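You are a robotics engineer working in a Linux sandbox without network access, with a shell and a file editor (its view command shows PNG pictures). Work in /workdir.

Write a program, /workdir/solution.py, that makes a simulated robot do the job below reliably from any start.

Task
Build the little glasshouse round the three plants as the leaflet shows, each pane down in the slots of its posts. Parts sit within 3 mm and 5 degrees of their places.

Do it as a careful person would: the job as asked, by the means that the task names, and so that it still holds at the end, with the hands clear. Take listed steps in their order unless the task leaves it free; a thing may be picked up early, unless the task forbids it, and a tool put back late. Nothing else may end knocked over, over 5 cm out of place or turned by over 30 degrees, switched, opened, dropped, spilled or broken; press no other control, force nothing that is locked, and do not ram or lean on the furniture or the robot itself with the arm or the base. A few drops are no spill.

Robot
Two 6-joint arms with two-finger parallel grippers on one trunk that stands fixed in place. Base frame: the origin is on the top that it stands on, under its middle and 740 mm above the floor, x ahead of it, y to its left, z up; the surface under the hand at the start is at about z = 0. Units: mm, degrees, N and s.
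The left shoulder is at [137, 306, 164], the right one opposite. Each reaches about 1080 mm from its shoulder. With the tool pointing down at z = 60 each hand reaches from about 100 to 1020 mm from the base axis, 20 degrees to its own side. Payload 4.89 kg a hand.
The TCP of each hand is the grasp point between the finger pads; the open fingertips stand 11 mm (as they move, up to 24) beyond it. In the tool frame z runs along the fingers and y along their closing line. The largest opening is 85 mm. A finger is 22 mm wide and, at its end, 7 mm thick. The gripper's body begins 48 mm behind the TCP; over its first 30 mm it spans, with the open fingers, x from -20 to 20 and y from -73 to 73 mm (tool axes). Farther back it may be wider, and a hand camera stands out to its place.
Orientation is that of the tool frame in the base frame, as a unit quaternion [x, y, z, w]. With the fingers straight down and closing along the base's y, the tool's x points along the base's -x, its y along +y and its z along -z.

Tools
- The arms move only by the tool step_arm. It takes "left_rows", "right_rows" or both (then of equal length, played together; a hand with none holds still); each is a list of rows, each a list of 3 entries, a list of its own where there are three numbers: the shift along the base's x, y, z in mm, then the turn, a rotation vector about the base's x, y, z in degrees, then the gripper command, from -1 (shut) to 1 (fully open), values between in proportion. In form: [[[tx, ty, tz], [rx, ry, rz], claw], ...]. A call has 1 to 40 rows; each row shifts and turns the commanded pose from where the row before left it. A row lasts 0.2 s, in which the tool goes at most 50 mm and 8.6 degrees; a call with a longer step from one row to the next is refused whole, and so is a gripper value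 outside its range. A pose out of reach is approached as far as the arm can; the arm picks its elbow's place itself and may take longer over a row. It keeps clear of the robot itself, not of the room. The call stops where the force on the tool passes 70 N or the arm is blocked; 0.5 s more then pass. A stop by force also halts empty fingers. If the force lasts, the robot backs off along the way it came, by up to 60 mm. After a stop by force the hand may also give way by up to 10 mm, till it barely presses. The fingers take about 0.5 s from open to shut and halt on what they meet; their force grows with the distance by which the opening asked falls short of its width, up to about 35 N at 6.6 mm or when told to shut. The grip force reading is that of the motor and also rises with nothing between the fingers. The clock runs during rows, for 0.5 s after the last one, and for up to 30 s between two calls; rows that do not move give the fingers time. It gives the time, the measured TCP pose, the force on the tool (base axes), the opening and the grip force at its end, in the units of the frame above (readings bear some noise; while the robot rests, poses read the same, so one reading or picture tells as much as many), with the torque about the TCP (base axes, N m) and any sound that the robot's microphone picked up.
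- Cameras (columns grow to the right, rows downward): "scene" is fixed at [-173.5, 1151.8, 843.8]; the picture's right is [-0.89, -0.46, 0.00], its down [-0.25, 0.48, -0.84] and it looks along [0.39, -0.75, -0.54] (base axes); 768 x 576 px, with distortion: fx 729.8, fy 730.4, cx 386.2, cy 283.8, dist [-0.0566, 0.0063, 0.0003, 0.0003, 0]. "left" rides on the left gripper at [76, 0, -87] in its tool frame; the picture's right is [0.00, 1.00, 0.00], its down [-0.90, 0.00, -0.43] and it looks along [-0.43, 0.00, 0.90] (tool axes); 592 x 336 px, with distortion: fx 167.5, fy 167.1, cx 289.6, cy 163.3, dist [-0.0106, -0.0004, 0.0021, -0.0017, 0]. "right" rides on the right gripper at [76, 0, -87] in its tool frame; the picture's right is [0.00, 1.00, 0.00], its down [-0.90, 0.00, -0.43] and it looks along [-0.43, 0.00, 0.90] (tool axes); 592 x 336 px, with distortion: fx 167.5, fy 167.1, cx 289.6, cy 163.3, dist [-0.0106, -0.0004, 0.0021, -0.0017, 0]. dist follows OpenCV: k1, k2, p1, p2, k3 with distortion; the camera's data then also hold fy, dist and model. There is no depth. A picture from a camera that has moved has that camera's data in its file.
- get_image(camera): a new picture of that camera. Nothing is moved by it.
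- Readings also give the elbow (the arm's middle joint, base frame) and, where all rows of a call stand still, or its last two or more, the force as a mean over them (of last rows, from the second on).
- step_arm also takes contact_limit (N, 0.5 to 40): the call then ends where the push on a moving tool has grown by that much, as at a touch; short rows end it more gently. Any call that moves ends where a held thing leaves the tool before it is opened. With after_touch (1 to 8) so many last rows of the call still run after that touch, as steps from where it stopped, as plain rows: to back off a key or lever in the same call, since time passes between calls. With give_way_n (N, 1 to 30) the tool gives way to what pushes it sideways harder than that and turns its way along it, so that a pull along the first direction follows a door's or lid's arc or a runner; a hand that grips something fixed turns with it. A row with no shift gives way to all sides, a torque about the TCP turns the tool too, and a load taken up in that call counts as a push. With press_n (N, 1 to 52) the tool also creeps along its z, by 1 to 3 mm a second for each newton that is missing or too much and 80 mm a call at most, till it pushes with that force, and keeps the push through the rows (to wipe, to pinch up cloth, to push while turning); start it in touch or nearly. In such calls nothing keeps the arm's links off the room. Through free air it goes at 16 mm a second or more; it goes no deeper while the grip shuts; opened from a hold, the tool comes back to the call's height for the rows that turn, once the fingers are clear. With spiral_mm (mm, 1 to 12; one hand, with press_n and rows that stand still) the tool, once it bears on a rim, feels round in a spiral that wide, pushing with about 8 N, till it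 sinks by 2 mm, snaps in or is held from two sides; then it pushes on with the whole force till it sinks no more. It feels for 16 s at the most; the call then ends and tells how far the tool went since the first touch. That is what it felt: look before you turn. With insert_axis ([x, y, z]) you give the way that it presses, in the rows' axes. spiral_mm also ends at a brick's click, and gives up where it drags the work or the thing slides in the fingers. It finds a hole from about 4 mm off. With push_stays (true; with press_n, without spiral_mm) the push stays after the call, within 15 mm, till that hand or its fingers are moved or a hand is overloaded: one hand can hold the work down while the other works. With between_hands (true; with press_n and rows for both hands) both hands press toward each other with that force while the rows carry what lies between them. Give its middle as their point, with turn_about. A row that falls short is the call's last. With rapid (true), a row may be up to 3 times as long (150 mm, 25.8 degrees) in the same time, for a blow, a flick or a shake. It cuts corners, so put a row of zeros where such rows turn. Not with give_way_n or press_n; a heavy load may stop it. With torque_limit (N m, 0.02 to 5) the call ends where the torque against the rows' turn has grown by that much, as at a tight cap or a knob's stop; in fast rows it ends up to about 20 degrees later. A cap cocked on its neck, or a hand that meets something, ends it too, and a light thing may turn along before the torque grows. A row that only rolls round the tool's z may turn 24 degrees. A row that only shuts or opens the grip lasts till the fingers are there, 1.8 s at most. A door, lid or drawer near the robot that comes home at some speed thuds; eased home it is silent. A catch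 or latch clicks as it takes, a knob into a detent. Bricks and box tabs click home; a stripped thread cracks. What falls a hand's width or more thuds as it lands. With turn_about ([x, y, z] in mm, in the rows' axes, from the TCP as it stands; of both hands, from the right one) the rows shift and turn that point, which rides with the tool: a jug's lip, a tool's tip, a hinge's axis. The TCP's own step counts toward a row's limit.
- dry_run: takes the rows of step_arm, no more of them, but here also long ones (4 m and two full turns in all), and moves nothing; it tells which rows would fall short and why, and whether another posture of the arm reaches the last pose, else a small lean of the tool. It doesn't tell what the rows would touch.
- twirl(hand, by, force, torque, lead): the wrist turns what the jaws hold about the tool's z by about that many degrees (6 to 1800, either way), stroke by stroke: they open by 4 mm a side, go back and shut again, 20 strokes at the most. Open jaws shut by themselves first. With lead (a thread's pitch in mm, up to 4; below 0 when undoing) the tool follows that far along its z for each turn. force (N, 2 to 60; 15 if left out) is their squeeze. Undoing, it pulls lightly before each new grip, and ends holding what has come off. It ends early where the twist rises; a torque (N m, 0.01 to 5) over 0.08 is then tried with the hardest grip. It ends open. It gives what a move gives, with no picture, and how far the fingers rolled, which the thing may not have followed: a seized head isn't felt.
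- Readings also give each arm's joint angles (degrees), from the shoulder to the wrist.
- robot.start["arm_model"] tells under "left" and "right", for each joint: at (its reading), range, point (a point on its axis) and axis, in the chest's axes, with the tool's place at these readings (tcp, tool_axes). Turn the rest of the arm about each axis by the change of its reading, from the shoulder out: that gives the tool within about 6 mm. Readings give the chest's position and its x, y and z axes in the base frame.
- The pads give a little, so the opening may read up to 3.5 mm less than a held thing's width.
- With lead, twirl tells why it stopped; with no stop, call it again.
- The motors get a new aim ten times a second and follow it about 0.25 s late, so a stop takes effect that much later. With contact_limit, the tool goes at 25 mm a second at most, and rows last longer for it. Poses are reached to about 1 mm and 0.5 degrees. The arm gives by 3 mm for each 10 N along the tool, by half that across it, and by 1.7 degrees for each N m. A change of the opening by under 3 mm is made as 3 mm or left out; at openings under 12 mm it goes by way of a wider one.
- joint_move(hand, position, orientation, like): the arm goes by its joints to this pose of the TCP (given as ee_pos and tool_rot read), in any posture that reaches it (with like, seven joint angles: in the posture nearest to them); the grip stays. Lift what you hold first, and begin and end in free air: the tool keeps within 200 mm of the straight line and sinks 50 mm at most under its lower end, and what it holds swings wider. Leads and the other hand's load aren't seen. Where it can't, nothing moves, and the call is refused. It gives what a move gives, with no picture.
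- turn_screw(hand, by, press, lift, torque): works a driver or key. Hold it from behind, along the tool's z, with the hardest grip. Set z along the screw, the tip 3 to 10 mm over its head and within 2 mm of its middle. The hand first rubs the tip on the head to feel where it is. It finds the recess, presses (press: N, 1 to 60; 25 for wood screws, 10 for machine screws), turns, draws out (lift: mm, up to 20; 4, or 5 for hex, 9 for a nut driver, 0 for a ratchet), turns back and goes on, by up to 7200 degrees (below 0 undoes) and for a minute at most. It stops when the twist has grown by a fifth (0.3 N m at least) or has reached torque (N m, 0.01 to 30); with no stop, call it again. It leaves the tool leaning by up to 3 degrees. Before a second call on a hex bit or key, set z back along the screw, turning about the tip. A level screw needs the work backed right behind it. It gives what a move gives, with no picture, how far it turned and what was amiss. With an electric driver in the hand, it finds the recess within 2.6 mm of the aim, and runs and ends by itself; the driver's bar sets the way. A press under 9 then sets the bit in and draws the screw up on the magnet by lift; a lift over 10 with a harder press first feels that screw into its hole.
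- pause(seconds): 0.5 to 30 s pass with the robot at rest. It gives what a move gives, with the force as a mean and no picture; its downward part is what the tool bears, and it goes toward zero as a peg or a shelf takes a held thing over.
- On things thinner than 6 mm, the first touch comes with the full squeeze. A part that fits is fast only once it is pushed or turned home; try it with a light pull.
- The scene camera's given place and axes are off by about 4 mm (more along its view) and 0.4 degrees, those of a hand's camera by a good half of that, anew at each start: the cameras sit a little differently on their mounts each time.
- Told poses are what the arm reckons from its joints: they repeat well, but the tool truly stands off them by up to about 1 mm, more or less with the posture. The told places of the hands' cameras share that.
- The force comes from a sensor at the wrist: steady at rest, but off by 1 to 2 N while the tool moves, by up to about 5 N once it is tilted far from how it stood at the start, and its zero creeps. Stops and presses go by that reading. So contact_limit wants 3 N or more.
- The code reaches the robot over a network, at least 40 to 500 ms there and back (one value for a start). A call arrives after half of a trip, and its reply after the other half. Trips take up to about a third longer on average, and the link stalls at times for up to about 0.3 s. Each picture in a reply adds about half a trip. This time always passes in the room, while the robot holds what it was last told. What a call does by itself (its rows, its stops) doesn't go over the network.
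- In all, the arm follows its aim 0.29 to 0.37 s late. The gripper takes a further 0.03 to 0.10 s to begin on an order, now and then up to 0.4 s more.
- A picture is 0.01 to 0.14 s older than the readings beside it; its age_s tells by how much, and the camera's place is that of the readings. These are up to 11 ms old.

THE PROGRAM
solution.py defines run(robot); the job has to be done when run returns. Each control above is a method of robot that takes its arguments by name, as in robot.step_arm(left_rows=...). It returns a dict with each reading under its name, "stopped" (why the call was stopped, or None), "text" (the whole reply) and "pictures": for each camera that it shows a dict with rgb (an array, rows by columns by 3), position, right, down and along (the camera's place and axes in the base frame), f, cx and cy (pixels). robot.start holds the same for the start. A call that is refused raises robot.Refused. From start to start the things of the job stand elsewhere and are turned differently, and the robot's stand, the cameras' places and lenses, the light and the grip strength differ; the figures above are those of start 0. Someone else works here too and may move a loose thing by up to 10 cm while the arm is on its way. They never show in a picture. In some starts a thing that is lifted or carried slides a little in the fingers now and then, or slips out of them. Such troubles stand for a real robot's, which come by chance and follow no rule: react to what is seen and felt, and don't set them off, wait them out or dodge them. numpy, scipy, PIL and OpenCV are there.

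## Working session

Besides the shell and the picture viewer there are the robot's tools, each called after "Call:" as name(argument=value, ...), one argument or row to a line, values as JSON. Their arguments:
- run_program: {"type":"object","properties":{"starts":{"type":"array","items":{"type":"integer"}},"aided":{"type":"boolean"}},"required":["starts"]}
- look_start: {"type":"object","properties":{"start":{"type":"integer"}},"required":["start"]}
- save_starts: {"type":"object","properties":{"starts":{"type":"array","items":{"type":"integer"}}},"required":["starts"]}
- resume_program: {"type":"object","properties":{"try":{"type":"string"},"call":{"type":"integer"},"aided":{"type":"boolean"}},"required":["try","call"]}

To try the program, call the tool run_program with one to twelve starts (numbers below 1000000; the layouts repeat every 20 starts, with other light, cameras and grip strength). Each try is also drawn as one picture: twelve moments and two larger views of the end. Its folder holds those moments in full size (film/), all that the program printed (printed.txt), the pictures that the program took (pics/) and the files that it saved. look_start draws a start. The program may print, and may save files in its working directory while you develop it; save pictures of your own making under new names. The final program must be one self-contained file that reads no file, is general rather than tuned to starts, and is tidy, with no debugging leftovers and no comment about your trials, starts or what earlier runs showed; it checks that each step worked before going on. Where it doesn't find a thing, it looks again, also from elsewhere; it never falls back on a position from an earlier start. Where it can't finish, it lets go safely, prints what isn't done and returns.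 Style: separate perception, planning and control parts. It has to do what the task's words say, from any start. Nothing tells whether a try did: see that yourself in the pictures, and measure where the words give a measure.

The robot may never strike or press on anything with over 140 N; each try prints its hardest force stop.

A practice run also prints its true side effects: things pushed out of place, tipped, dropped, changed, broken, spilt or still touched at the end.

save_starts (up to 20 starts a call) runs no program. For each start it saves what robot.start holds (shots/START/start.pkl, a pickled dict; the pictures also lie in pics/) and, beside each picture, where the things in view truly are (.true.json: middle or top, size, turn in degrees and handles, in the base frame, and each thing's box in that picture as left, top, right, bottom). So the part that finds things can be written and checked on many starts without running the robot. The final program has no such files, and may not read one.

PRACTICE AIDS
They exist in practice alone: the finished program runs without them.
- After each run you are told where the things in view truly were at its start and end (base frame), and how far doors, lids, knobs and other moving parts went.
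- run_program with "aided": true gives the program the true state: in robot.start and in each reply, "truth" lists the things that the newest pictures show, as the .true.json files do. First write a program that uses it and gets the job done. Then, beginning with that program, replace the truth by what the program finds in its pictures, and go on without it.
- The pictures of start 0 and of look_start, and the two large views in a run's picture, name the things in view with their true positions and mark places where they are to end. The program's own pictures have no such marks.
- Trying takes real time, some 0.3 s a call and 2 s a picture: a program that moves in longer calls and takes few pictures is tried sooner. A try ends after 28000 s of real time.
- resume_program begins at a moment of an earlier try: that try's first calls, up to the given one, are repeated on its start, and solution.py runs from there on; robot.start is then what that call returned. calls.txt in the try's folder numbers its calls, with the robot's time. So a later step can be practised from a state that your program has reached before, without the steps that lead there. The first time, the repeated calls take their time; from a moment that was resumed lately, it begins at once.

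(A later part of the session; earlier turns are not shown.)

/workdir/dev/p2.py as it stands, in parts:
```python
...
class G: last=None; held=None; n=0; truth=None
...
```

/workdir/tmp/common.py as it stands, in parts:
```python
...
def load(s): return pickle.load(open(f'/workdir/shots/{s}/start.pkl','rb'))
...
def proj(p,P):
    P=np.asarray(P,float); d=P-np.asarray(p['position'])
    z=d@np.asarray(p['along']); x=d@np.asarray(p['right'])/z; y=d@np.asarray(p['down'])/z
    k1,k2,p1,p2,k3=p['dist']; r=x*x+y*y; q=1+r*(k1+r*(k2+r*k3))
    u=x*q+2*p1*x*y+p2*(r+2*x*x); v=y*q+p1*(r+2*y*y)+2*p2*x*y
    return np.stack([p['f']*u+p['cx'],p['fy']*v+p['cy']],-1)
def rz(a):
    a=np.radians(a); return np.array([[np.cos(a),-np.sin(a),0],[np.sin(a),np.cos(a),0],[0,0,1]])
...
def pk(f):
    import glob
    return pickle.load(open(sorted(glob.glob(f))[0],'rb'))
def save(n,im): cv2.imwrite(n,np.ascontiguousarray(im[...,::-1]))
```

Call:
run_program(
  starts=[30,31,32,33,34,35,36,37,38,39],
  aided=true,
)

```text
start 30: the program ran to its end; ended at 47 s after 34 calls; force stops 0; side effects: none; picture: runs/009_start30/film.png
truly, at the start (base frame, mm): slate plinth middle [231.0, 15.0, 12.0], turned -172.0 degrees; small maroon houseleek middle [489.0, -89.0, 31.0], turned -58.0 degrees; small spiky haworthia middle [393.0, 139.0, 33.0], turned 12.0 degrees; small red-tipped echeveria middle [391.0, -47.0, 29.0], turned -173.0 degrees; corner post middle [549.0, 343.0, 70.0], turned -97.0 degrees; corner post middle [543.0, 293.0, 70.0], turned -97.0 degrees; corner post middle [537.0, 243.0, 70.0], turned -97.0 degrees; corner post middle [531.0, 194.0, 70.0], turned -97.0 degrees; long pane middle [402.0, 281.0, 56.0], turned -97.0 degrees; long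 pane middle [363.0, 286.0, 56.0], turned -97.0 degrees; short pane middle [323.0, 291.0, 56.0], turned -97.0 degrees; short pane middle [283.0, 296.0, 56.0], turned -97.0 degrees; gabled roof middle [491.0, -254.0, 39.0], turned -92.0 degrees; glasshouse leaflet middle [682.0, -84.0, 133.0], turned -89.0 degrees; corner post holder middle [540.0, 268.0, 11.0], turned -97.0 degrees; potted ball-shaped echeveria middle [717.0, 425.0, 42.0], turned -88.0 degrees
truly, at the end (base frame, mm): slate plinth middle [231.0, 15.0, 12.0], turned -172.0 degrees; small maroon houseleek middle [489.0, -89.0, 31.0], turned -58.0 degrees; small spiky haworthia middle [393.0, 139.0, 33.0], turned 12.0 degrees; small red-tipped echeveria middle [391.0, -47.0, 29.0], turned -173.0 degrees; corner post middle [549.0, 343.0, 70.0], turned -97.0 degrees; corner post middle [543.0, 293.0, 70.0], turned -97.0 degrees; corner post middle [537.0, 243.0, 70.0], turned -97.0 degrees; corner post middle [531.0, 194.0, 70.0], turned -97.0 degrees; long pane middle [402.0, 281.0, 56.0], turned -97.0 degrees; long pane middle [363.0, 286.0, 56.0], turned -97.0 degrees; short pane middle [323.0, 291.0, 56.0], turned -97.0 degrees; short pane middle [283.0, 296.0, 56.0], turned -97.0 degrees; eaves frame middle [221.0, -213.0, 8.0], turned 104.0 degrees; gabled roof middle [491.0, -254.0, 39.0], turned -92.0 degrees; pane holder middle [341.0, 289.0, 11.0], turned -97.0 degrees; glasshouse leaflet middle [682.0, -84.0, 133.0], turned -89.0 degrees

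start 31: the program ran to its end; ended at 48 s after 34 calls; force stops 0; side effects: none; picture: runs/009_start31/film.png
truly, at the start (base frame, mm): slate plinth middle [348.0, 7.0, 12.0], turned -95.0 degrees; small maroon houseleek middle [494.0, -130.0, 31.0], turned -90.0 degrees; small spiky haworthia middle [197.0, 52.0, 33.0], turned 34.0 degrees; small red-tipped echeveria middle [477.0, -47.0, 29.0], turned 75.0 degrees; corner post middle [545.0, 354.0, 70.0], turned -97.0 degrees; corner post middle [539.0, 304.0, 70.0], turned -97.0 degrees; corner post middle [533.0, 255.0, 70.0], turned -97.0 degrees; corner post middle [527.0, 205.0, 70.0], turned -97.0 degrees; long pane middle [359.0, 281.0, 56.0], turned -77.0 degrees; long pane middle [320.0, 273.0, 56.0], turned -77.0 degrees; short pane middle [281.0, 264.0, 56.0], turned -77.0 degrees; short pane middle [242.0, 255.0, 56.0], turned -77.0 degrees; eaves frame middle [269.0, -279.0, 8.0], turned -29.0 degrees; gabled roof middle [496.0, -284.0, 39.0], turned -88.0 degrees; potted ball-shaped echeveria middle [717.0, 425.0, 42.0], turned -88.0 degrees; potted yellow-green haworthia middle [732.0, 330.0, 39.0], turned -81.0 degrees
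truly, at the end (base frame, mm): slate plinth middle [348.0, 7.0, 12.0], turned -95.0 degrees; small maroon houseleek middle [494.0, -130.0, 31.0], turned -90.0 degrees; small spiky haworthia middle [197.0, 52.0, 33.0], turned 34.0 degrees; small red-tipped echeveria middle [477.0, -47.0, 29.0], turned 75.0 degrees; corner post middle [545.0, 354.0, 70.0], turned -97.0 degrees; corner post middle [539.0, 304.0, 70.0], turned -97.0 degrees; corner post middle [533.0, 255.0, 70.0], turned -97.0 degrees; corner post middle [527.0, 205.0, 70.0], turned -97.0 degrees; long pane middle [359.0, 281.0, 56.0], turned -77.0 degrees; long pane middle [320.0, 273.0, 56.0], turned -77.0 degrees; short pane middle [281.0, 264.0, 56.0], turned -77.0 degrees; short pane middle [242.0, 255.0, 56.0], turned -77.0 degrees; eaves frame middle [269.0, -279.0, 8.0], turned -29.0 degrees; gabled roof middle [496.0, -284.0, 39.0], turned -88.0 degrees; pane holder middle [298.0, 268.0, 11.0], turned -77.0 degrees; corner post holder middle [536.0, 279.0, 11.0], turned -97.0 degrees

start 32: the program ran to its end; ended at 44 s after 34 calls; force stops 0; side effects: none; picture: runs/009_start32/film.png
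truly, at the start (base frame, mm): slate plinth middle [280.0, -1.0, 12.0], turned 172.0 degrees; small maroon houseleek middle [545.0, -112.0, 31.0], turned -7.0 degrees; small spiky haworthia middle [455.0, 56.0, 33.0], turned 112.0 degrees; small red-tipped echeveria middle [540.0, -2.0, 29.0], turned 8.0 degrees; corner post middle [422.0, 314.0, 70.0], turned -71.0 degrees; corner post middle [438.0, 267.0, 70.0], turned -71.0 degrees; corner post middle [455.0, 220.0, 70.0], turned -71.0 degrees; corner post middle [471.0, 172.0, 70.0], turned -71.0 degrees; long pane middle [304.0, 215.0, 56.0], turned -82.0 degrees; long pane middle [265.0, 210.0, 56.0], turned -82.0 degrees; short pane middle [225.0, 205.0, 56.0], turned -82.0 degrees; short pane middle [185.0, 199.0, 56.0], turned -82.0 degrees; eaves frame middle [127.0, -233.0, 8.0], turned -174.0 degrees; gabled roof middle [478.0, -310.0, 39.0], turned -94.0 degrees; glasshouse leaflet middle [686.0, -80.0, 133.0], turned -90.0 degrees; potted yellow-green haworthia middle [732.0, 330.0, 39.0], turned -81.0 degrees
truly, at the end (base frame, mm): slate plinth middle [280.0, -1.0, 12.0], turned 172.0 degrees; small maroon houseleek middle [545.0, -112.0, 31.0], turned -7.0 degrees; small red-tipped echeveria middle [540.0, -2.0, 29.0], turned 8.0 degrees; corner post middle [455.0, 220.0, 70.0], turned -71.0 degrees; corner post middle [471.0, 172.0, 70.0], turned -71.0 degrees; long pane middle [304.0, 215.0, 56.0], turned -82.0 degrees; long pane middle [265.0, 210.0, 56.0], turned -82.0 degrees; short pane middle [225.0, 205.0, 56.0], turned -82.0 degrees; short pane middle [185.0, 199.0, 56.0], turned -82.0 degrees; eaves frame middle [127.0, -233.0, 8.0], turned -174.0 degrees; gabled roof middle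 [478.0, -310.0, 39.0], turned -94.0 degrees; pane holder middle [243.0, 207.0, 11.0], turned -82.0 degrees; glasshouse leaflet middle [686.0, -80.0, 133.0], turned -90.0 degrees; corner post holder middle [447.0, 243.0, 11.0], turned -71.0 degrees

start 33: the program ran to its end; ended at 46 s after 34 calls; force stops 0; side effects: none; picture: runs/009_start33/film.png
truly, at the start (base frame, mm): slate plinth middle [352.0, 7.0, 12.0], turned 79.0 degrees; small maroon houseleek middle [533.0, -73.0, 31.0], turned 73.0 degrees; small red-tipped echeveria middle [528.0, 7.0, 29.0], turned -107.0 degrees; corner post middle [492.0, 235.0, 70.0], turned -89.0 degrees; corner post middle [494.0, 185.0, 70.0], turned -89.0 degrees; corner post middle [495.0, 135.0, 70.0], turned -89.0 degrees; corner post middle [496.0, 85.0, 70.0], turned -89.0 degrees; long pane middle [435.0, 267.0, 56.0], turned -89.0 degrees; long pane middle [395.0, 267.0, 56.0], turned -89.0 degrees; short pane middle [355.0, 266.0, 56.0], turned -89.0 degrees; short pane middle [315.0, 266.0, 56.0], turned -89.0 degrees; eaves frame middle [260.0, -277.0, 8.0], turned 150.0 degrees; gabled roof middle [494.0, -256.0, 39.0], turned -86.0 degrees; glasshouse leaflet middle [686.0, -80.0, 133.0], turned -90.0 degrees; potted ball-shaped echeveria middle [717.0, 425.0, 42.0], turned -88.0 degrees; potted yellow-green haworthia middle [732.0, 330.0, 39.0], turned -81.0 degrees
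truly, at the end (base frame, mm): slate plinth middle [352.0, 7.0, 12.0], turned 79.0 degrees; small maroon houseleek middle [533.0, -73.0, 31.0], turned 73.0 degrees; small spiky haworthia middle [132.0, 100.0, 33.0], turned -90.0 degrees; small red-tipped echeveria middle [528.0, 7.0, 29.0], turned -107.0 degrees; corner post middle [492.0, 235.0, 70.0], turned -89.0 degrees; corner post middle [494.0, 185.0, 70.0], turned -89.0 degrees; corner post middle [495.0, 135.0, 70.0], turned -89.0 degrees; corner post middle [496.0, 85.0, 70.0], turned -89.0 degrees; long pane middle [435.0, 267.0, 56.0], turned -89.0 degrees; long pane middle [395.0, 267.0, 56.0], turned -89.0 degrees; short pane middle [355.0, 266.0, 56.0], turned -89.0 degrees; short pane middle [315.0, 266.0, 56.0], turned -89.0 degrees; eaves frame middle [260.0, -277.0, 8.0], turned 150.0 degrees; gabled roof middle [494.0, -256.0, 39.0], turned -86.0 degrees; corner post holder middle [494.0, 160.0, 11.0], turned -89.0 degrees; pane holder middle [373.0, 267.0, 11.0], turned -89.0 degrees

start 34: the program ran to its end; ended at 42 s after 34 calls; force stops 0; side effects: none; picture: runs/009_start34/film.png
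truly, at the start (base frame, mm): slate plinth middle [320.0, 113.0, 12.0], turned 85.0 degrees; small maroon houseleek middle [533.0, 15.0, 31.0], turned -3.0 degrees; small spiky haworthia middle [486.0, 195.0, 33.0], turned -118.0 degrees; small red-tipped echeveria middle [497.0, 111.0, 29.0], turned 68.0 degrees; corner post middle [519.0, 472.0, 70.0], turned -103.0 degrees; corner post middle [508.0, 423.0, 70.0], turned -103.0 degrees; corner post middle [497.0, 375.0, 70.0], turned -103.0 degrees; corner post middle [485.0, 326.0, 70.0], turned -103.0 degrees; long pane middle [339.0, 408.0, 56.0], turned -63.0 degrees; long pane middle [303.0, 389.0, 56.0], turned -63.0 degrees; short pane middle [268.0, 371.0, 56.0], turned -63.0 degrees; short pane middle [232.0, 353.0, 56.0], turned -63.0 degrees; eaves frame middle [245.0, -172.0, 8.0], turned -154.0 degrees; gabled roof middle [459.0, -139.0, 39.0], turned -92.0 degrees; glasshouse leaflet middle [686.0, 20.0, 133.0], turned -90.0 degrees; corner post holder middle [502.0, 399.0, 11.0], turned -103.0 degrees
truly, at the end (base frame, mm): slate plinth middle [320.0, 113.0, 12.0], turned 85.0 degrees; small maroon houseleek middle [533.0, 15.0, 31.0], turned -3.0 degrees; small spiky haworthia middle [486.0, 195.0, 33.0], turned -118.0 degrees; small red-tipped echeveria middle [497.0, 111.0, 29.0], turned 68.0 degrees; corner post middle [519.0, 472.0, 70.0], turned -103.0 degrees; corner post middle [508.0, 423.0, 70.0], turned -103.0 degrees; corner post middle [497.0, 375.0, 70.0], turned -103.0 degrees; corner post middle [485.0, 326.0, 70.0], turned -103.0 degrees; long pane middle [339.0, 408.0, 56.0], turned -63.0 degrees; long pane middle [303.0, 389.0, 56.0], turned -63.0 degrees; short pane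 middle [268.0, 371.0, 56.0], turned -63.0 degrees; short pane middle [232.0, 353.0, 56.0], turned -63.0 degrees; eaves frame middle [245.0, -172.0, 8.0], turned -154.0 degrees; gabled roof middle [459.0, -139.0, 39.0], turned -92.0 degrees; pane holder middle [284.0, 379.0, 11.0], turned -63.0 degrees; corner post holder middle [502.0, 399.0, 11.0], turned -103.0 degrees

start 35: the program ran to its end; ended at 45 s after 34 calls; force stops 0; side effects: none; picture: runs/009_start35/film.png
truly, at the start (base frame, mm): slate plinth middle [238.0, 92.0, 12.0], turned 61.0 degrees; small maroon houseleek middle [402.0, 174.0, 31.0], turned -29.0 degrees; small spiky haworthia middle [591.0, 355.0, 33.0], turned -179.0 degrees; small red-tipped echeveria middle [452.0, 94.0, 29.0], turned -170.0 degrees; corner post middle [497.0, 425.0, 70.0], turned -90.0 degrees; corner post middle [497.0, 375.0, 70.0], turned -90.0 degrees; corner post middle [497.0, 325.0, 70.0], turned -90.0 degrees; corner post middle [497.0, 275.0, 70.0], turned -90.0 degrees; long pane middle [433.0, 367.0, 56.0], turned -98.0 degrees; long pane middle [394.0, 372.0, 56.0], turned -98.0 degrees; short pane middle [354.0, 377.0, 56.0], turned -98.0 degrees; short pane middle [314.0, 383.0, 56.0], turned -98.0 degrees; eaves frame middle [203.0, -238.0, 8.0], turned -147.0 degrees; gabled roof middle [502.0, -195.0, 39.0], turned -92.0 degrees; glasshouse leaflet middle [685.0, 25.0, 133.0], turned -90.0 degrees; potted ball-shaped echeveria middle [717.0, 525.0, 42.0], turned -88.0 degrees
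truly, at the end (base frame, mm): slate plinth middle [238.0, 92.0, 12.0], turned 61.0 degrees; small maroon houseleek middle [402.0, 174.0, 31.0], turned -29.0 degrees; small spiky haworthia middle [591.0, 355.0, 33.0], turned -179.0 degrees; small red-tipped echeveria middle [452.0, 94.0, 29.0], turned -170.0 degrees; corner post middle [497.0, 425.0, 70.0], turned -90.0 degrees; corner post middle [497.0, 375.0, 70.0], turned -90.0 degrees; corner post middle [497.0, 325.0, 70.0], turned -90.0 degrees; corner post middle [497.0, 275.0, 70.0], turned -90.0 degrees; long pane middle [433.0, 367.0, 56.0], turned -98.0 degrees; long pane middle [394.0, 372.0, 56.0], turned -98.0 degrees; short pane middle [354.0, 377.0, 56.0], turned -98.0 degrees; short pane middle [314.0, 383.0, 56.0], turned -98.0 degrees; eaves frame middle [203.0, -238.0, 8.0], turned -147.0 degrees; gabled roof middle [502.0, -195.0, 39.0], turned -92.0 degrees; pane holder middle [372.0, 375.0, 11.0], turned -98.0 degrees; corner post holder middle [497.0, 350.0, 11.0], turned -90.0 degrees
near 1

start 36: the program ran to its end; ended at 46 s after 34 calls; force stops 0; side effects: none; picture: runs/009_start36/film.png
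truly, at the start (base frame, mm): slate plinth middle [193.0, 52.0, 12.0], turned 80.0 degrees; small maroon houseleek middle [406.0, 153.0, 31.0], turned -65.0 degrees; small spiky haworthia middle [399.0, 28.0, 33.0], turned -163.0 degrees; small red-tipped echeveria middle [576.0, 271.0, 29.0], turned -52.0 degrees; corner post middle [385.0, 377.0, 70.0], turned -87.0 degrees; corner post middle [388.0, 327.0, 70.0], turned -87.0 degrees; corner post middle [390.0, 277.0, 70.0], turned -87.0 degrees; corner post middle [393.0, 227.0, 70.0], turned -87.0 degrees; long pane middle [319.0, 315.0, 56.0], turned -92.0 degrees; long pane middle [279.0, 317.0, 56.0], turned -92.0 degrees; short pane middle [239.0, 318.0, 56.0], turned -92.0 degrees; short pane middle [199.0, 320.0, 56.0], turned -92.0 degrees; eaves frame middle [195.0, -234.0, 8.0], turned 60.0 degrees; gabled roof middle [447.0, -186.0, 39.0], turned -94.0 degrees; potted ball-shaped echeveria middle [667.0, 475.0, 42.0], turned -88.0 degrees; glasshouse leaflet middle [636.0, -30.0, 133.0], turned -90.0 degrees
truly, at the end (base frame, mm): slate plinth middle [193.0, 52.0, 12.0], turned 80.0 degrees; small maroon houseleek middle [406.0, 153.0, 31.0], turned -65.0 degrees; small spiky haworthia middle [399.0, 28.0, 33.0], turned -163.0 degrees; small red-tipped echeveria middle [576.0, 271.0, 29.0], turned -52.0 degrees; corner post middle [385.0, 377.0, 70.0], turned -87.0 degrees; corner post middle [388.0, 327.0, 70.0], turned -87.0 degrees; corner post middle [390.0, 277.0, 70.0], turned -87.0 degrees; corner post middle [393.0, 227.0, 70.0], turned -87.0 degrees; long pane middle [319.0, 315.0, 56.0], turned -92.0 degrees; long pane middle [279.0, 317.0, 56.0], turned -92.0 degrees; short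 pane middle [239.0, 318.0, 56.0], turned -92.0 degrees; short pane middle [199.0, 320.0, 56.0], turned -92.0 degrees; eaves frame middle [195.0, -234.0, 8.0], turned 60.0 degrees; gabled roof middle [447.0, -186.0, 39.0], turned -94.0 degrees; pane holder middle [257.0, 318.0, 11.0], turned -92.0 degrees; corner post holder middle [389.0, 302.0, 11.0], turned -87.0 degrees

start 37: the program ran to its end; ended at 48 s after 34 calls; force stops 0; side effects: none; picture: runs/009_start37/film.png
truly, at the start (base frame, mm): slate plinth middle [316.0, -69.0, 12.0], turned 82.0 degrees; small maroon houseleek middle [530.0, -118.0, 31.0], turned 12.0 degrees; small spiky haworthia middle [453.0, 115.0, 33.0], turned 156.0 degrees; small red-tipped echeveria middle [591.0, 257.0, 29.0], turned -150.0 degrees; corner post middle [487.0, 346.0, 70.0], turned -95.0 degrees; corner post middle [483.0, 296.0, 70.0], turned -95.0 degrees; corner post middle [478.0, 246.0, 70.0], turned -95.0 degrees; corner post middle [474.0, 196.0, 70.0], turned -95.0 degrees; long pane middle [303.0, 225.0, 56.0], turned -59.0 degrees; long pane middle [269.0, 204.0, 56.0], turned -59.0 degrees; short pane middle [234.0, 183.0, 56.0], turned -59.0 degrees; short pane middle [200.0, 162.0, 56.0], turned -59.0 degrees; eaves frame middle [302.0, -321.0, 8.0], turned -104.0 degrees; gabled roof middle [502.0, -290.0, 39.0], turned -88.0 degrees; glasshouse leaflet middle [686.0, -80.0, 133.0], turned -90.0 degrees; potted yellow-green haworthia middle [732.0, 330.0, 39.0], turned -81.0 degrees
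truly, at the end (base frame, mm): slate plinth middle [316.0, -69.0, 12.0], turned 82.0 degrees; small maroon houseleek middle [530.0, -118.0, 31.0], turned 12.0 degrees; small spiky haworthia middle [453.0, 115.0, 33.0], turned 156.0 degrees; small red-tipped echeveria middle [591.0, 257.0, 29.0], turned -150.0 degrees; corner post middle [487.0, 346.0, 70.0], turned -95.0 degrees; corner post middle [483.0, 296.0, 70.0], turned -95.0 degrees; corner post middle [478.0, 246.0, 70.0], turned -95.0 degrees; corner post middle [474.0, 196.0, 70.0], turned -95.0 degrees; long pane middle [303.0, 225.0, 56.0], turned -59.0 degrees; long pane middle [269.0, 204.0, 56.0], turned -59.0 degrees; short pane middle [234.0, 183.0, 56.0], turned -59.0 degrees; short pane middle [200.0, 162.0, 56.0], turned -59.0 degrees; eaves frame middle [302.0, -321.0, 8.0], turned -104.0 degrees; gabled roof middle [502.0, -290.0, 39.0], turned -88.0 degrees; pane holder middle [250.0, 192.0, 11.0], turned -59.0 degrees; glasshouse leaflet middle [686.0, -80.0, 133.0], turned -90.0 degrees

start 38: the program ran to its end; ended at 47 s after 34 calls; force stops 0; side effects: none; picture: runs/009_start38/film.png
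truly, at the start (base frame, mm): slate plinth middle [260.0, -123.0, 12.0], turned -33.0 degrees; small maroon houseleek middle [451.0, -78.0, 31.0], turned -6.0 degrees; small spiky haworthia middle [340.0, 394.0, 33.0], turned -148.0 degrees; small red-tipped echeveria middle [314.0, 52.0, 29.0], turned 70.0 degrees; corner post middle [517.0, 211.0, 70.0], turned -106.0 degrees; corner post middle [503.0, 163.0, 70.0], turned -106.0 degrees; corner post middle [490.0, 114.0, 70.0], turned -106.0 degrees; corner post middle [476.0, 66.0, 70.0], turned -106.0 degrees; long pane middle [331.0, 227.0, 56.0], turned -75.0 degrees; long pane middle [292.0, 217.0, 56.0], turned -75.0 degrees; short pane middle [253.0, 207.0, 56.0], turned -75.0 degrees; short pane middle [215.0, 197.0, 56.0], turned -75.0 degrees; eaves frame middle [255.0, -434.0, 8.0], turned 104.0 degrees; gabled roof middle [504.0, -284.0, 39.0], turned -88.0 degrees; corner post holder middle [497.0, 139.0, 11.0], turned -106.0 degrees; potted yellow-green haworthia middle [732.0, 280.0, 39.0], turned -81.0 degrees
truly, at the end (base frame, mm): slate plinth middle [260.0, -123.0, 12.0], turned -33.0 degrees; small maroon houseleek middle [451.0, -78.0, 31.0], turned -6.0 degrees; small spiky haworthia middle [340.0, 394.0, 33.0], turned -148.0 degrees; small red-tipped echeveria middle [314.0, 52.0, 29.0], turned 70.0 degrees; corner post middle [517.0, 211.0, 70.0], turned -106.0 degrees; corner post middle [503.0, 163.0, 70.0], turned -106.0 degrees; corner post middle [490.0, 114.0, 70.0], turned -106.0 degrees; corner post middle [476.0, 66.0, 70.0], turned -106.0 degrees; long pane middle [331.0, 227.0, 56.0], turned -75.0 degrees; long pane middle [292.0, 217.0, 56.0], turned -75.0 degrees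; short pane middle [253.0, 207.0, 56.0], turned -75.0 degrees; short pane middle [215.0, 197.0, 56.0], turned -75.0 degrees; eaves frame middle [255.0, -434.0, 8.0], turned 104.0 degrees; gabled roof middle [504.0, -284.0, 39.0], turned -88.0 degrees

start 39: the program ran to its end; ended at 55 s after 34 calls; force stops 0; side effects: none; picture: runs/009_start39/film.png
truly, at the start (base frame, mm): slate plinth middle [320.0, -44.0, 12.0], turned -92.0 degrees; small maroon houseleek middle [499.0, -104.0, 31.0], turned 141.0 degrees; small spiky haworthia middle [152.0, 208.0, 33.0], turned -130.0 degrees; small red-tipped echeveria middle [454.0, 15.0, 29.0], turned 169.0 degrees; corner post middle [555.0, 286.0, 70.0], turned -84.0 degrees; corner post middle [560.0, 236.0, 70.0], turned -84.0 degrees; corner post middle [566.0, 187.0, 70.0], turned -84.0 degrees; corner post middle [572.0, 137.0, 70.0], turned -84.0 degrees; long pane middle [428.0, 181.0, 56.0], turned -94.0 degrees; long pane middle [388.0, 184.0, 56.0], turned -94.0 degrees; short pane middle [348.0, 187.0, 56.0], turned -94.0 degrees; short pane middle [308.0, 190.0, 56.0], turned -94.0 degrees; eaves frame middle [234.0, -337.0, 8.0], turned 126.0 degrees; gabled roof middle [480.0, -310.0, 39.0], turned -94.0 degrees; corner post holder middle [563.0, 211.0, 11.0], turned -84.0 degrees; glasshouse leaflet middle [686.0, -130.0, 133.0], turned -90.0 degrees
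truly, at the end (base frame, mm): slate plinth middle [320.0, -44.0, 12.0], turned -92.0 degrees; small maroon houseleek middle [499.0, -104.0, 31.0], turned 141.0 degrees; small spiky haworthia middle [152.0, 208.0, 33.0], turned -130.0 degrees; small red-tipped echeveria middle [454.0, 15.0, 29.0], turned 169.0 degrees; corner post middle [555.0, 286.0, 70.0], turned -84.0 degrees; corner post middle [560.0, 236.0, 70.0], turned -84.0 degrees; corner post middle [566.0, 187.0, 70.0], turned -84.0 degrees; corner post middle [572.0, 137.0, 70.0], turned -84.0 degrees; long pane middle [428.0, 181.0, 56.0], turned -94.0 degrees; long pane middle [388.0, 184.0, 56.0], turned -94.0 degrees; short pane middle [348.0, 187.0, 56.0], turned -94.0 degrees; short pane middle [308.0, 190.0, 56.0], turned -94.0 degrees; eaves frame middle [234.0, -337.0, 8.0], turned 126.0 degrees; gabled roof middle [480.0, -310.0, 39.0], turned -94.0 degrees; pane holder middle [366.0, 186.0, 11.0], turned -94.0 degrees; corner post holder middle [563.0, 211.0, 11.0], turned -84.0 degrees
```

```bash
cd /workdir && python - <<'E'
import sys,glob; sys.path.insert(0,'tmp')
from common import *
T=[]
for s in range(20,40):
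    d=glob.glob(f'runs/00[89]_start{s}')[0]
    p=pk(d+'/*leaflet.pkl'); t=[t for t in p['truth'] if 'leaflet' in t['name']][0]
    c=np.array(t['centre'])
    u,v=np.meshgrid(np.arange(215,-215,-1.),np.arange(150,0,-1.))
    P=c+u[...,None]*np.array([0,1,0])+v[...,None]*np.array([0.45,0,0.893])+[-30,0,0]
    q=proj(p,P).astype(np.float32)
    im=cv2.remap(p['rgb'],q[...,0],q[...,1],cv2.INTER_CUBIC); cv2.putText(im,str(s),(5,20),0,0.6,(255,0,0),2)
    T.append(im)
save('tmp/m.png',np.vstack([np.hstack(T[i:i+4]) for i in range(0,20,4)]))
E
```

```text
(no output)
```

View /workdir/tmp/m.png

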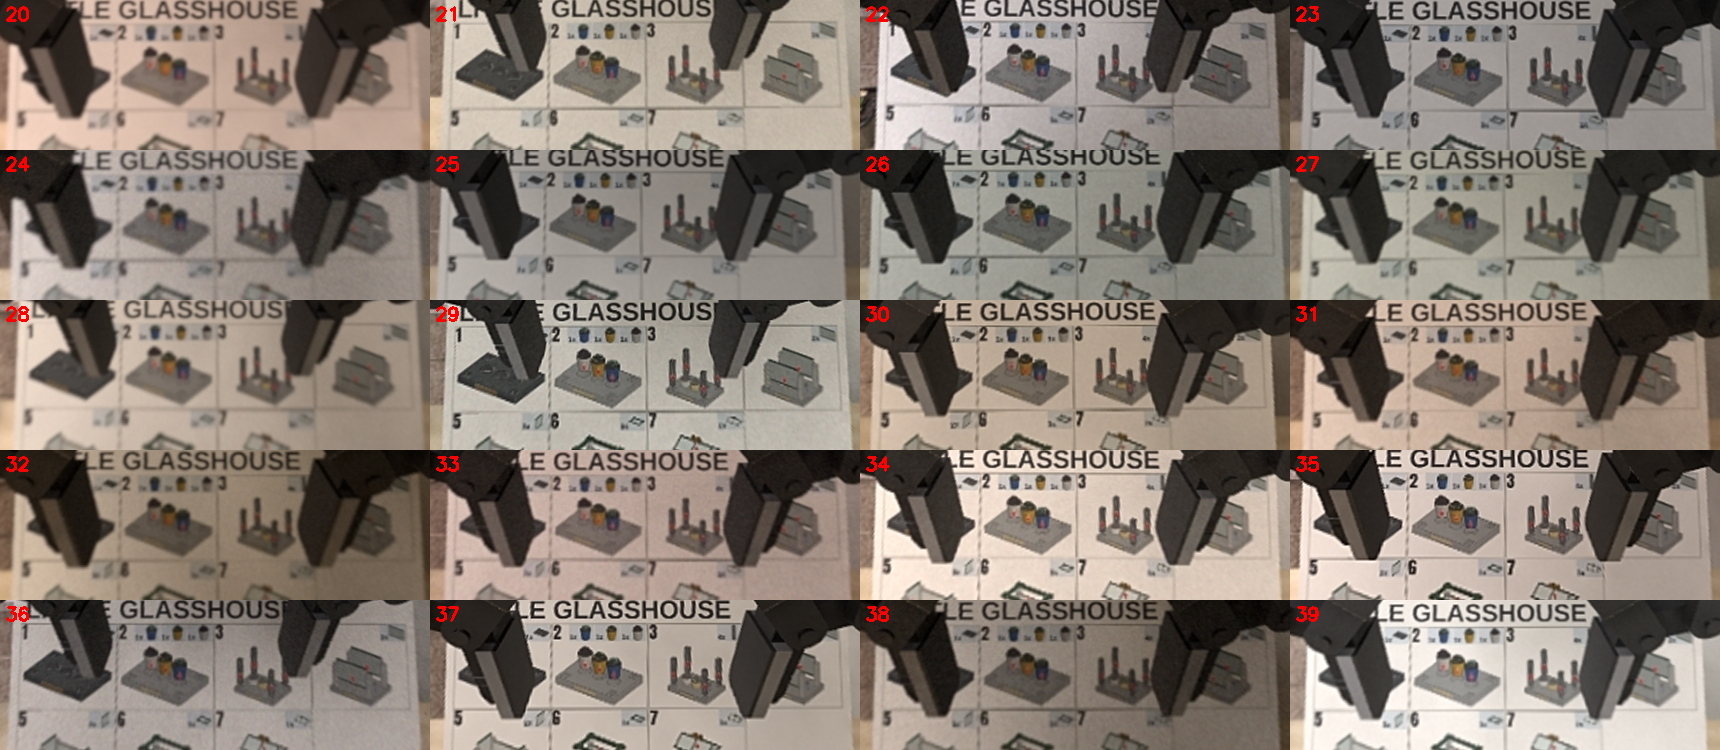

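```bash
cd /workdir && cat >> tmp/common.py <<'E'
import glob
def pks(f): return [pickle.load(open(g,'rb')) for g in sorted(glob.glob(f))]
def rundir(s): return sorted(glob.glob(f'/workdir/runs/00[689]_start{s}'))[-1]
def things(P):
    T={}
    for p in P:
        for t in p['truth'] or []: T.setdefault((t['name'],tuple(t['centre'])),t)
    return list(T.values())
def named(T,n): return [t for t in T if (t['name']==n or (n in t['name'] and 'holder' not in t['name']))]
E
cat > tmp/col.py <<'E'
import sys; sys.path.insert(0,'tmp')
from common import *
import matplotlib; matplotlib.use('Agg'); import matplotlib.pyplot as plt
def samp(p,P):
    q=proj(p,P); ok=(q[:,0]>2)&(q[:,0]<589)&(q[:,1]>2)&(q[:,1]<180)
    q=np.round(q[ok]).astype(int); return p['rgb'][q[:,1],q[:,0]].astype(float)
D={}
for s in range(20,40):
    P=pks(rundir(s)+'/*survey.pkl'); T=things(P); out=[]
    gx,gy=np.meshgrid(np.arange(100,560,8),np.arange(-480,480,8)); G=np.stack([gx.ravel(),gy.ravel(),gx.ravel()*0],1)
    for p in P:
        c=samp(p,G); l=c.sum(1); c=c[(l>np.percentile(l,50))&(l<np.percentile(l,90))]; ref=np.median(c,0); out.append(ref)
        def add(k,pts):
            c=samp(p,np.array(pts,float).reshape(-1,3))
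            if len(c): D.setdefault(k,[]).append(np.log((np.median(c,0)+2)/(ref+2)))
        def at(t,q): return np.array(q)@rz(t['yaw']).T+np.array(t['centre'])*[1,1,0]
        for i in range(8): add('table',G[np.random.randint(len(G))])
        add('slate',at(named(T,'plinth')[0],[[0,45,24],[30,-45,24],[-40,50,24]]))
        add('frame',at(named(T,'eaves')[0],[[0,55,12],[30,-55,12],[-40,55,12]]))
        add('rack',at(named(T,'pane holder')[0],[[0,40,22],[30,0,22],[-40,-40,22]]))
        add('holder',at(named(T,'corner post holder')[0],[[50,15,22],[0,-15,22],[-50,15,22],[93,0,22]]))
        add('brass',at(named(T,'roof')[0],[[0,0,75],[10,0,75],[-10,0,75]]))
        add('roofglass',at(named(T,'roof')[0],[[40,30,30],[-40,30,30],[40,-30,30]]))
        add('posttop',[np.array(t['centre'])*[1,1,0]+[0,0,133] for t in named(T,'corner post')])
        add('rail',[np.array(t['centre'])*[1,1,0]+rz(t['yaw'])@[0,-2,103] for t in named(T,'long pane')])
        if named(T,'leaflet'): add('paper',np.array(named(T,'leaflet')[0]['centre'])+[[-85,y,-110] for y in range(-180,180,30)])
        for n,k in(('houseleek','white'),('spiky','yellow'),('small red','blue')):
            c=np.array(named(T,n)[0]['centre'])*[1,1,0]; d=np.array(p['position'])-c; 
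            if np.hypot(*d[:2])>180:
                d[2]=0; d/=np.linalg.norm(d); add(k,[c+d*19+[0,0,z] for z in(20,25,30)])
            add(k+'plant',[c+[x,y,50] for x in(-8,0,8) for y in(-8,0,8)])
    print(s,' '.join('%d,%d,%d'%tuple(r) for r in out))
fig,ax=plt.subplots(1,2,figsize=(18,9))
for i,(k,v) in enumerate(D.items()):
    v=np.array(v); a=v[:,0]-v[:,2]; b=v[:,1]-(v[:,0]+v[:,2])/2; l=v.mean(1)
    col=plt.cm.tab20(i); m='ox^s'[i%4]
    ax[0].scatter(a,b,s=14,color=col,label=k,marker=m); ax[1].scatter(a,l,s=14,color=col,marker=m)
    print(k,len(v),*['%s %.2f %.2f %.2f'%(n,*np.percentile(x,[10,50,90])) for n,x in(('warm',a),('green',b),('light',l))],sep=' | ')
ax[0].legend(); ax[0].grid(); ax[1].grid(); plt.tight_layout(); plt.savefig('tmp/m.png',dpi=85)
E
python tmp/col.py
```

```text
Traceback (most recent call last):
  File "/workdir/tmp/col.py", line 3, in <module>
    import matplotlib; matplotlib.use('Agg'); import matplotlib.pyplot as plt
    ^^^^^^^^^^^^^^^^^
ModuleNotFoundError: No module named 'matplotlib'
```

```bash
cd /workdir && sed -i '/matplotlib/d; /^fig,ax/d; /plt\./d; /ax\[0\]/d' tmp/col.py && python tmp/col.py
```

```text
20 191,153,120 166,132,104 197,158,125 173,139,113 192,154,125 163,130,103
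21 195,173,142 203,178,143 206,181,147 190,168,139 185,163,135 211,187,153
22 169,150,129 174,155,134 192,171,151 180,159,138 148,132,116 134,120,104
23 133,119,101 144,128,109 134,120,102 130,117,101 134,120,103 120,107,91
24 192,169,146 192,168,144 195,172,151 194,173,152 180,158,140 181,159,140
25 134,118,99 145,128,106 134,119,99 134,119,100 130,115,97 132,117,98
26 169,156,129 168,155,127 177,164,138 160,149,127 151,138,115 165,152,128
27 137,124,100 146,131,105 156,142,117 159,144,120 144,131,110 135,124,103
28 166,141,115 164,139,111 166,141,115 184,157,129 159,135,110 177,151,126
29 175,160,135 186,168,139 165,149,123 169,153,127 187,172,146 166,152,127
30 159,132,101 159,132,101 152,125,96 179,147,113 139,115,88 153,128,98
31 193,158,124 187,151,118 187,153,122 193,159,128 193,156,125 189,154,123
32 204,171,133 214,177,137 209,174,136 221,184,143 198,163,127 200,167,131
33 183,148,120 202,165,134 207,169,140 202,166,140 183,149,125 171,139,113
34 203,173,140 190,161,130 188,160,131 212,182,150 203,174,143 209,179,146
35 191,164,137 205,175,146 203,176,149 218,187,161 203,173,148 196,168,144
36 163,144,123 153,133,111 154,135,114 160,140,119 185,165,144 185,163,141
37 214,186,154 183,159,130 202,176,146 195,172,145 202,177,150 214,187,155
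38 189,162,133 191,163,135 211,181,151 197,168,137 207,176,145 178,153,127
39 198,178,151 205,184,155 217,195,166 203,184,159 211,190,162 199,179,152
table | 597 | warm -0.30 -0.00 0.08 | green -0.03 0.00 0.03 | light -0.63 -0.11 0.15
rack | 112 | warm -0.03 0.07 0.22 | green -0.04 -0.00 0.04 | light -0.38 -0.14 0.00
holder | 64 | warm 0.02 0.09 0.22 | green -0.04 -0.02 0.01 | light -0.64 -0.43 -0.30
brass | 50 | warm 0.93 1.08 1.28 | green 0.32 0.38 0.45 | light -1.15 -0.76 -0.46
roofglass | 60 | warm -0.26 -0.16 -0.09 | green -0.01 0.01 0.04 | light -0.73 -0.41 -0.24
posttop | 59 | warm -0.32 -0.28 -0.15 | green -0.04 -0.03 -0.01 | light -0.25 0.23 0.45
rail | 81 | warm -0.19 -0.04 0.13 | green -0.02 0.05 0.12 | light -0.64 -0.25 0.18
paper | 60 | warm -0.23 -0.20 -0.16 | green -0.03 -0.02 0.00 | light -0.21 0.05 0.14
white | 34 | warm -0.23 -0.16 0.00 | green -0.04 -0.03 0.01 | light -0.45 -0.06 0.19
whiteplant | 60 | warm 0.06 0.13 0.21 | green -0.30 -0.27 -0.21 | light -1.45 -1.17 -0.98
yellow | 41 | warm 0.82 1.03 1.21 | green 0.23 0.35 0.44 | light -0.97 -0.65 -0.35
yellowplant | 63 | warm -0.04 0.01 0.07 | green 0.17 0.20 0.25 | light -0.79 -0.57 -0.32
blueplant | 64 | warm -0.28 -0.24 -0.18 | green -0.01 0.03 0.06 | light -0.84 -0.56 -0.36
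slate | 99 | warm -0.35 -0.32 -0.29 | green -0.06 -0.05 -0.03 | light -0.55 -0.45 -0.38
frame | 75 | warm -0.44 -0.38 -0.26 | green 0.21 0.29 0.33 | light -1.06 -0.73 -0.61
blue | 40 | warm -0.85 -0.63 -0.45 | green -0.11 -0.08 -0.04 | light -1.14 -0.90 -0.55
```

```bash
cd /workdir && cat > tmp/e1.py <<'E'
import sys; sys.path.insert(0,'/workdir/tmp')
from common import *
from scipy.optimize import least_squares
from scipy.spatial.transform import Rotation as Rot
class V:
    def __init__(s,p,mount):
        s.p=p; s.mount=mount; s.pos=np.array(p['position'],float); s.ax=np.array([p['right'],p['down'],p['along']],float)
        im=cv2.GaussianBlur(p['rgb'].astype(np.float32)/170,(0,0),0.6); s.im=im
        s.gx=cv2.Scharr(im,-1,1,0)/32; s.gy=cv2.Scharr(im,-1,0,1)/32
    def proj(s,P,m=None):
        m=s.mount if m is None else m
        d=(P-s.pos)@s.ax.T+m[:3]; d=d+np.cross(np.radians(m[3:]),d)
        x=d[...,0]/d[...,2]; y=d[...,1]/d[...,2]; p=s.p
        k1,k2,p1,p2,k3=p['dist']; r=x*x+y*y; q=1+r*(k1+r*(k2+r*k3))
        return np.stack([p['f']*(x*q+2*p1*x*y+p2*(r+2*x*x))+p['cx'],p['fy']*(y*q+p1*(r+2*y*y)+2*p2*x*y)+p['cy']],-1)
    def free(s,u):
        ok=(u[...,0]>4)&(u[...,0]<587)&(u[...,1]>4)
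        return ok&((u[...,1]<180)|((np.abs(u[...,0]-290)<52)&(u[...,1]<265)))
    def edges(s,u,n,w):
        t=np.arange(-w,w+.01,.25); q=(u[:,None]+n[:,None]*t[None,:,None]).astype(np.float32)
        g=cv2.remap(s.gx,q,None,cv2.INTER_CUBIC)*n[:,None,:1]+cv2.remap(s.gy,q,None,cv2.INTER_CUBIC)*n[:,None,1:]
        g=np.linalg.norm(g,axis=2); i=g.argmax(1); ok=(i>0)&(i<len(t)-1); i=np.clip(i,1,len(t)-2); k=np.arange(len(u))
        a,b,c=g[k,i-1],g[k,i],g[k,i+1]
        return t[i]+.25*.5*(a-c)/np.minimum(a-2*b+c,-1e-6),b*ok
def rect(cx,cy,hx,hy,z,step=4,m=2):
    P=[];T=[]
    for sg in(1,-1):
        for x in np.linspace(-hx+m,hx-m,max(2,int(2*hx/step))): P.append([cx+x,cy+sg*hy,z]); T.append([sg,0,0])
        for y in np.linspace(-hy+m,hy-m,max(2,int(2*hy/step))): P.append([cx+sg*hx,cy+y,z]); T.append([0,-sg,0])
    return np.array(P,float),np.array(T,float)
def circ(cx,cy,r,z,n=24):
    a=np.arange(n)*2*np.pi/n; return np.stack([cx+r*np.cos(a),cy+r*np.sin(a),a*0+z],1),np.stack([np.sin(a),-np.cos(a),a*0],1)
def cat(L): return np.vstack([l[0] for l in L]),np.vstack([l[1] for l in L])
def world(P,q): return P@rz(q[2]).T+[q[0],q[1],0]
PL=rect(0,0,105,75,24)
def calib(P,q0,model=PL,verbose=False):
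    mount=np.zeros(6); Vs=[V(p,mount) for p in P]; x=np.r_[q0,mount]
    for w in(4,3,2,1.5):
        M=[]
        for v in Vs:
            W=world(model[0],x); u=v.proj(W,x[3:]); t=v.proj(W+model[1]@rz(x[2]).T,x[3:])-u; t/=np.linalg.norm(t,axis=1)[:,None]
            n=np.stack([t[:,1],-t[:,0]],1); d,st=v.edges(u,n,w); ok=v.free(u)&(st>.02)
            M.append((ok,u[ok]+n[ok]*d[ok,None],n[ok],np.minimum(st[ok]/.1,1)))
        def res(x): return np.concatenate([((v.proj(world(model[0][ok],x),x[3:])-u)*n).sum(1)*s for v,(ok,u,n,s) in zip(Vs,M)]+[x[3:6]/3,x[6:]/.4])
        x=least_squares(res,x,loss='soft_l1',f_scale=.3).x
    r=res(x)[:-6]; mount[:]=x[3:]
    return x,np.median(np.abs(r)),r.std()
if __name__=='__main__':
  C={}
  for s in [0,1,2,4,5,7]+list(range(20,40)):
    for h in('left','right'):
        P=pks(rundir(s)+f'/*{h}_cal*.pkl')
        if not P: continue
        t=named(things(P),'plinth')[0]; q0=np.array([*t['centre'][:2],t['yaw']])
        x,m,sd=calib(P,q0); C[s,h]=x
        print(s,h[0],len(P),'dq',np.round(x[:3]-q0,2),'mount',np.round(x[3:],2),'res %.2f %.2f'%(m,sd))
  pickle.dump(C,open('/workdir/tmp/cal.pkl','wb')); print(P and 0 or pks(rundir(20)+'/*cal0.pkl')[0]['right'])
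E
python tmp/e1.py
```

```text
0 l 3 dq [0.61 1.31 0.02] mount [-2.62 -2.4   1.82  0.11 -0.06 -0.  ] res 0.08 0.13
0 r 3 dq [0.25 2.23 0.06] mount [-1.28  0.04 -1.63 -0.03 -0.06 -0.01] res 0.08 0.15
1 l 3 dq [-0.29  0.68 -0.07] mount [-0.89  0.49 -7.61  0.03 -0.06 -0.01] res 0.07 0.11
1 r 3 dq [-0.55  0.52 -0.52] mount [-1.83  0.41  3.58  0.11  0.01  0.02] res 0.08 0.15
2 l 3 dq [-0.22 -1.18  0.02] mount [-2.01 -1.87  1.89  0.09 -0.03  0.  ] res 0.09 0.16
2 r 3 dq [ 0.83 -1.39 -0.18] mount [-3.75  0.1   2.59  0.19  0.42  0.13] res 0.12 0.18
4 l 3 dq [-1.65  0.34  0.12] mount [1.64 0.73 2.12 0.22 0.14 0.03] res 0.10 0.15
4 r 3 dq [-1.15 -0.39  0.35] mount [-1.94  0.47  1.85  0.13  0.14  0.06] res 0.09 0.14
5 l 3 dq [-0.84  1.21  0.2 ] mount [ 1.47  4.02  0.14  0.16 -0.14 -0.06] res 0.08 0.14
5 r 3 dq [-1.59  1.01 -0.14] mount [-1.83 -0.01  2.74  0.08  0.26  0.09] res 0.08 0.12
7 l 3 dq [ 0.79 -0.21  0.51] mount [ 0.89  2.11 -2.52 -0.13 -0.13 -0.05] res 0.09 0.13
7 r 3 dq [1.69 0.41 0.19] mount [-1.58 -1.75  2.34  0.41  0.06  0.05] res 0.09 0.14
20 l 4 dq [-1.06  0.55  0.08] mount [-0.15 -0.68 -1.7   0.12  0.   -0.06] res 0.10 0.14
21 l 4 dq [ 0.77  0.84 -0.24] mount [-1.39 -0.8  -1.25  0.15 -0.24 -0.04] res 0.09 0.17
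22 l 4 dq [ 0.52 -0.53 -0.08] mount [-0.98  0.8   2.37 -0.16 -0.02 -0.15] res 0.08 0.14
23 l 4 dq [-1.02  0.01  0.13] mount [-1.35  0.35  0.06  0.24 -0.33 -0.01] res 0.12 0.16
24 l 4 dq [-0.56  0.45  0.12] mount [ 0.67 -0.87  1.82 -0.01 -0.27 -0.31] res 0.12 0.24
25 l 3 dq [1.14 1.39 0.07] mount [ 1.51  1.08  0.46 -0.06  0.28  0.06] res 0.07 0.12
26 l 4 dq [ 1.32 -1.46 -0.09] mount [-0.69  0.1  -4.62  0.01  0.03 -0.05] res 0.13 0.16
27 l 4 dq [-0.52  0.47  0.27] mount [-0.15  1.82  2.1   0.22 -0.1  -0.41] res 0.10 0.15
28 l 4 dq [ 0.5   0.14 -0.19] mount [-1.22 -1.68  0.38  0.07 -0.27  0.27] res 0.11 0.18
29 l 4 dq [-1.52  0.11 -0.09] mount [-1.04 -1.42  2.67  0.03 -0.09 -0.22] res 0.10 0.15
30 l 4 dq [1.07 0.56 0.12] mount [ 0.71 -2.22  3.78 -0.2  -0.01  0.1 ] res 0.08 0.22
31 l 4 dq [-0.62  0.45 -0.25] mount [ 0.01 -1.84  4.94 -0.24 -0.29 -0.24] res 0.08 0.14
32 l 4 dq [ 0.66 -1.03 -0.36] mount [-1.36 -1.18 -0.64  0.3   0.02  0.06] res 0.10 0.21
33 l 4 dq [-0.12  0.7  -0.44] mount [-1.74  0.65  4.61  0.14 -0.21  0.17] res 0.09 0.18
34 l 4 dq [-1.23  0.39  0.53] mount [-2.25  1.57  2.56 -0.06  0.02  0.16] res 0.10 0.14
35 l 4 dq [-0.25  0.99  0.3 ] mount [-2.26  2.26 -1.68  0.32  0.13  0.09] res 0.09 0.14
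36 l 4 dq [ 0.05  0.4  -0.29] mount [-0.34 -0.97 -0.79  0.27  0.    0.04] res 0.09 0.16
37 l 4 dq [ 1.13 -0.93  0.19] mount [-2.59 -1.43  0.82 -0.17  0.02  0.02] res 0.12 0.17
38 l 4 dq [ 1.04 -1.31 -0.26] mount [ 0.52  0.01  3.73  0.06 -0.18 -0.07] res 0.10 0.17
39 l 4 dq [ 2.04 -0.97  0.54] mount [ 0.51 -1.09  6.78  0.14 -0.05  0.02] res 0.09 0.25
[0.9201 0.3917 0.0041]
```

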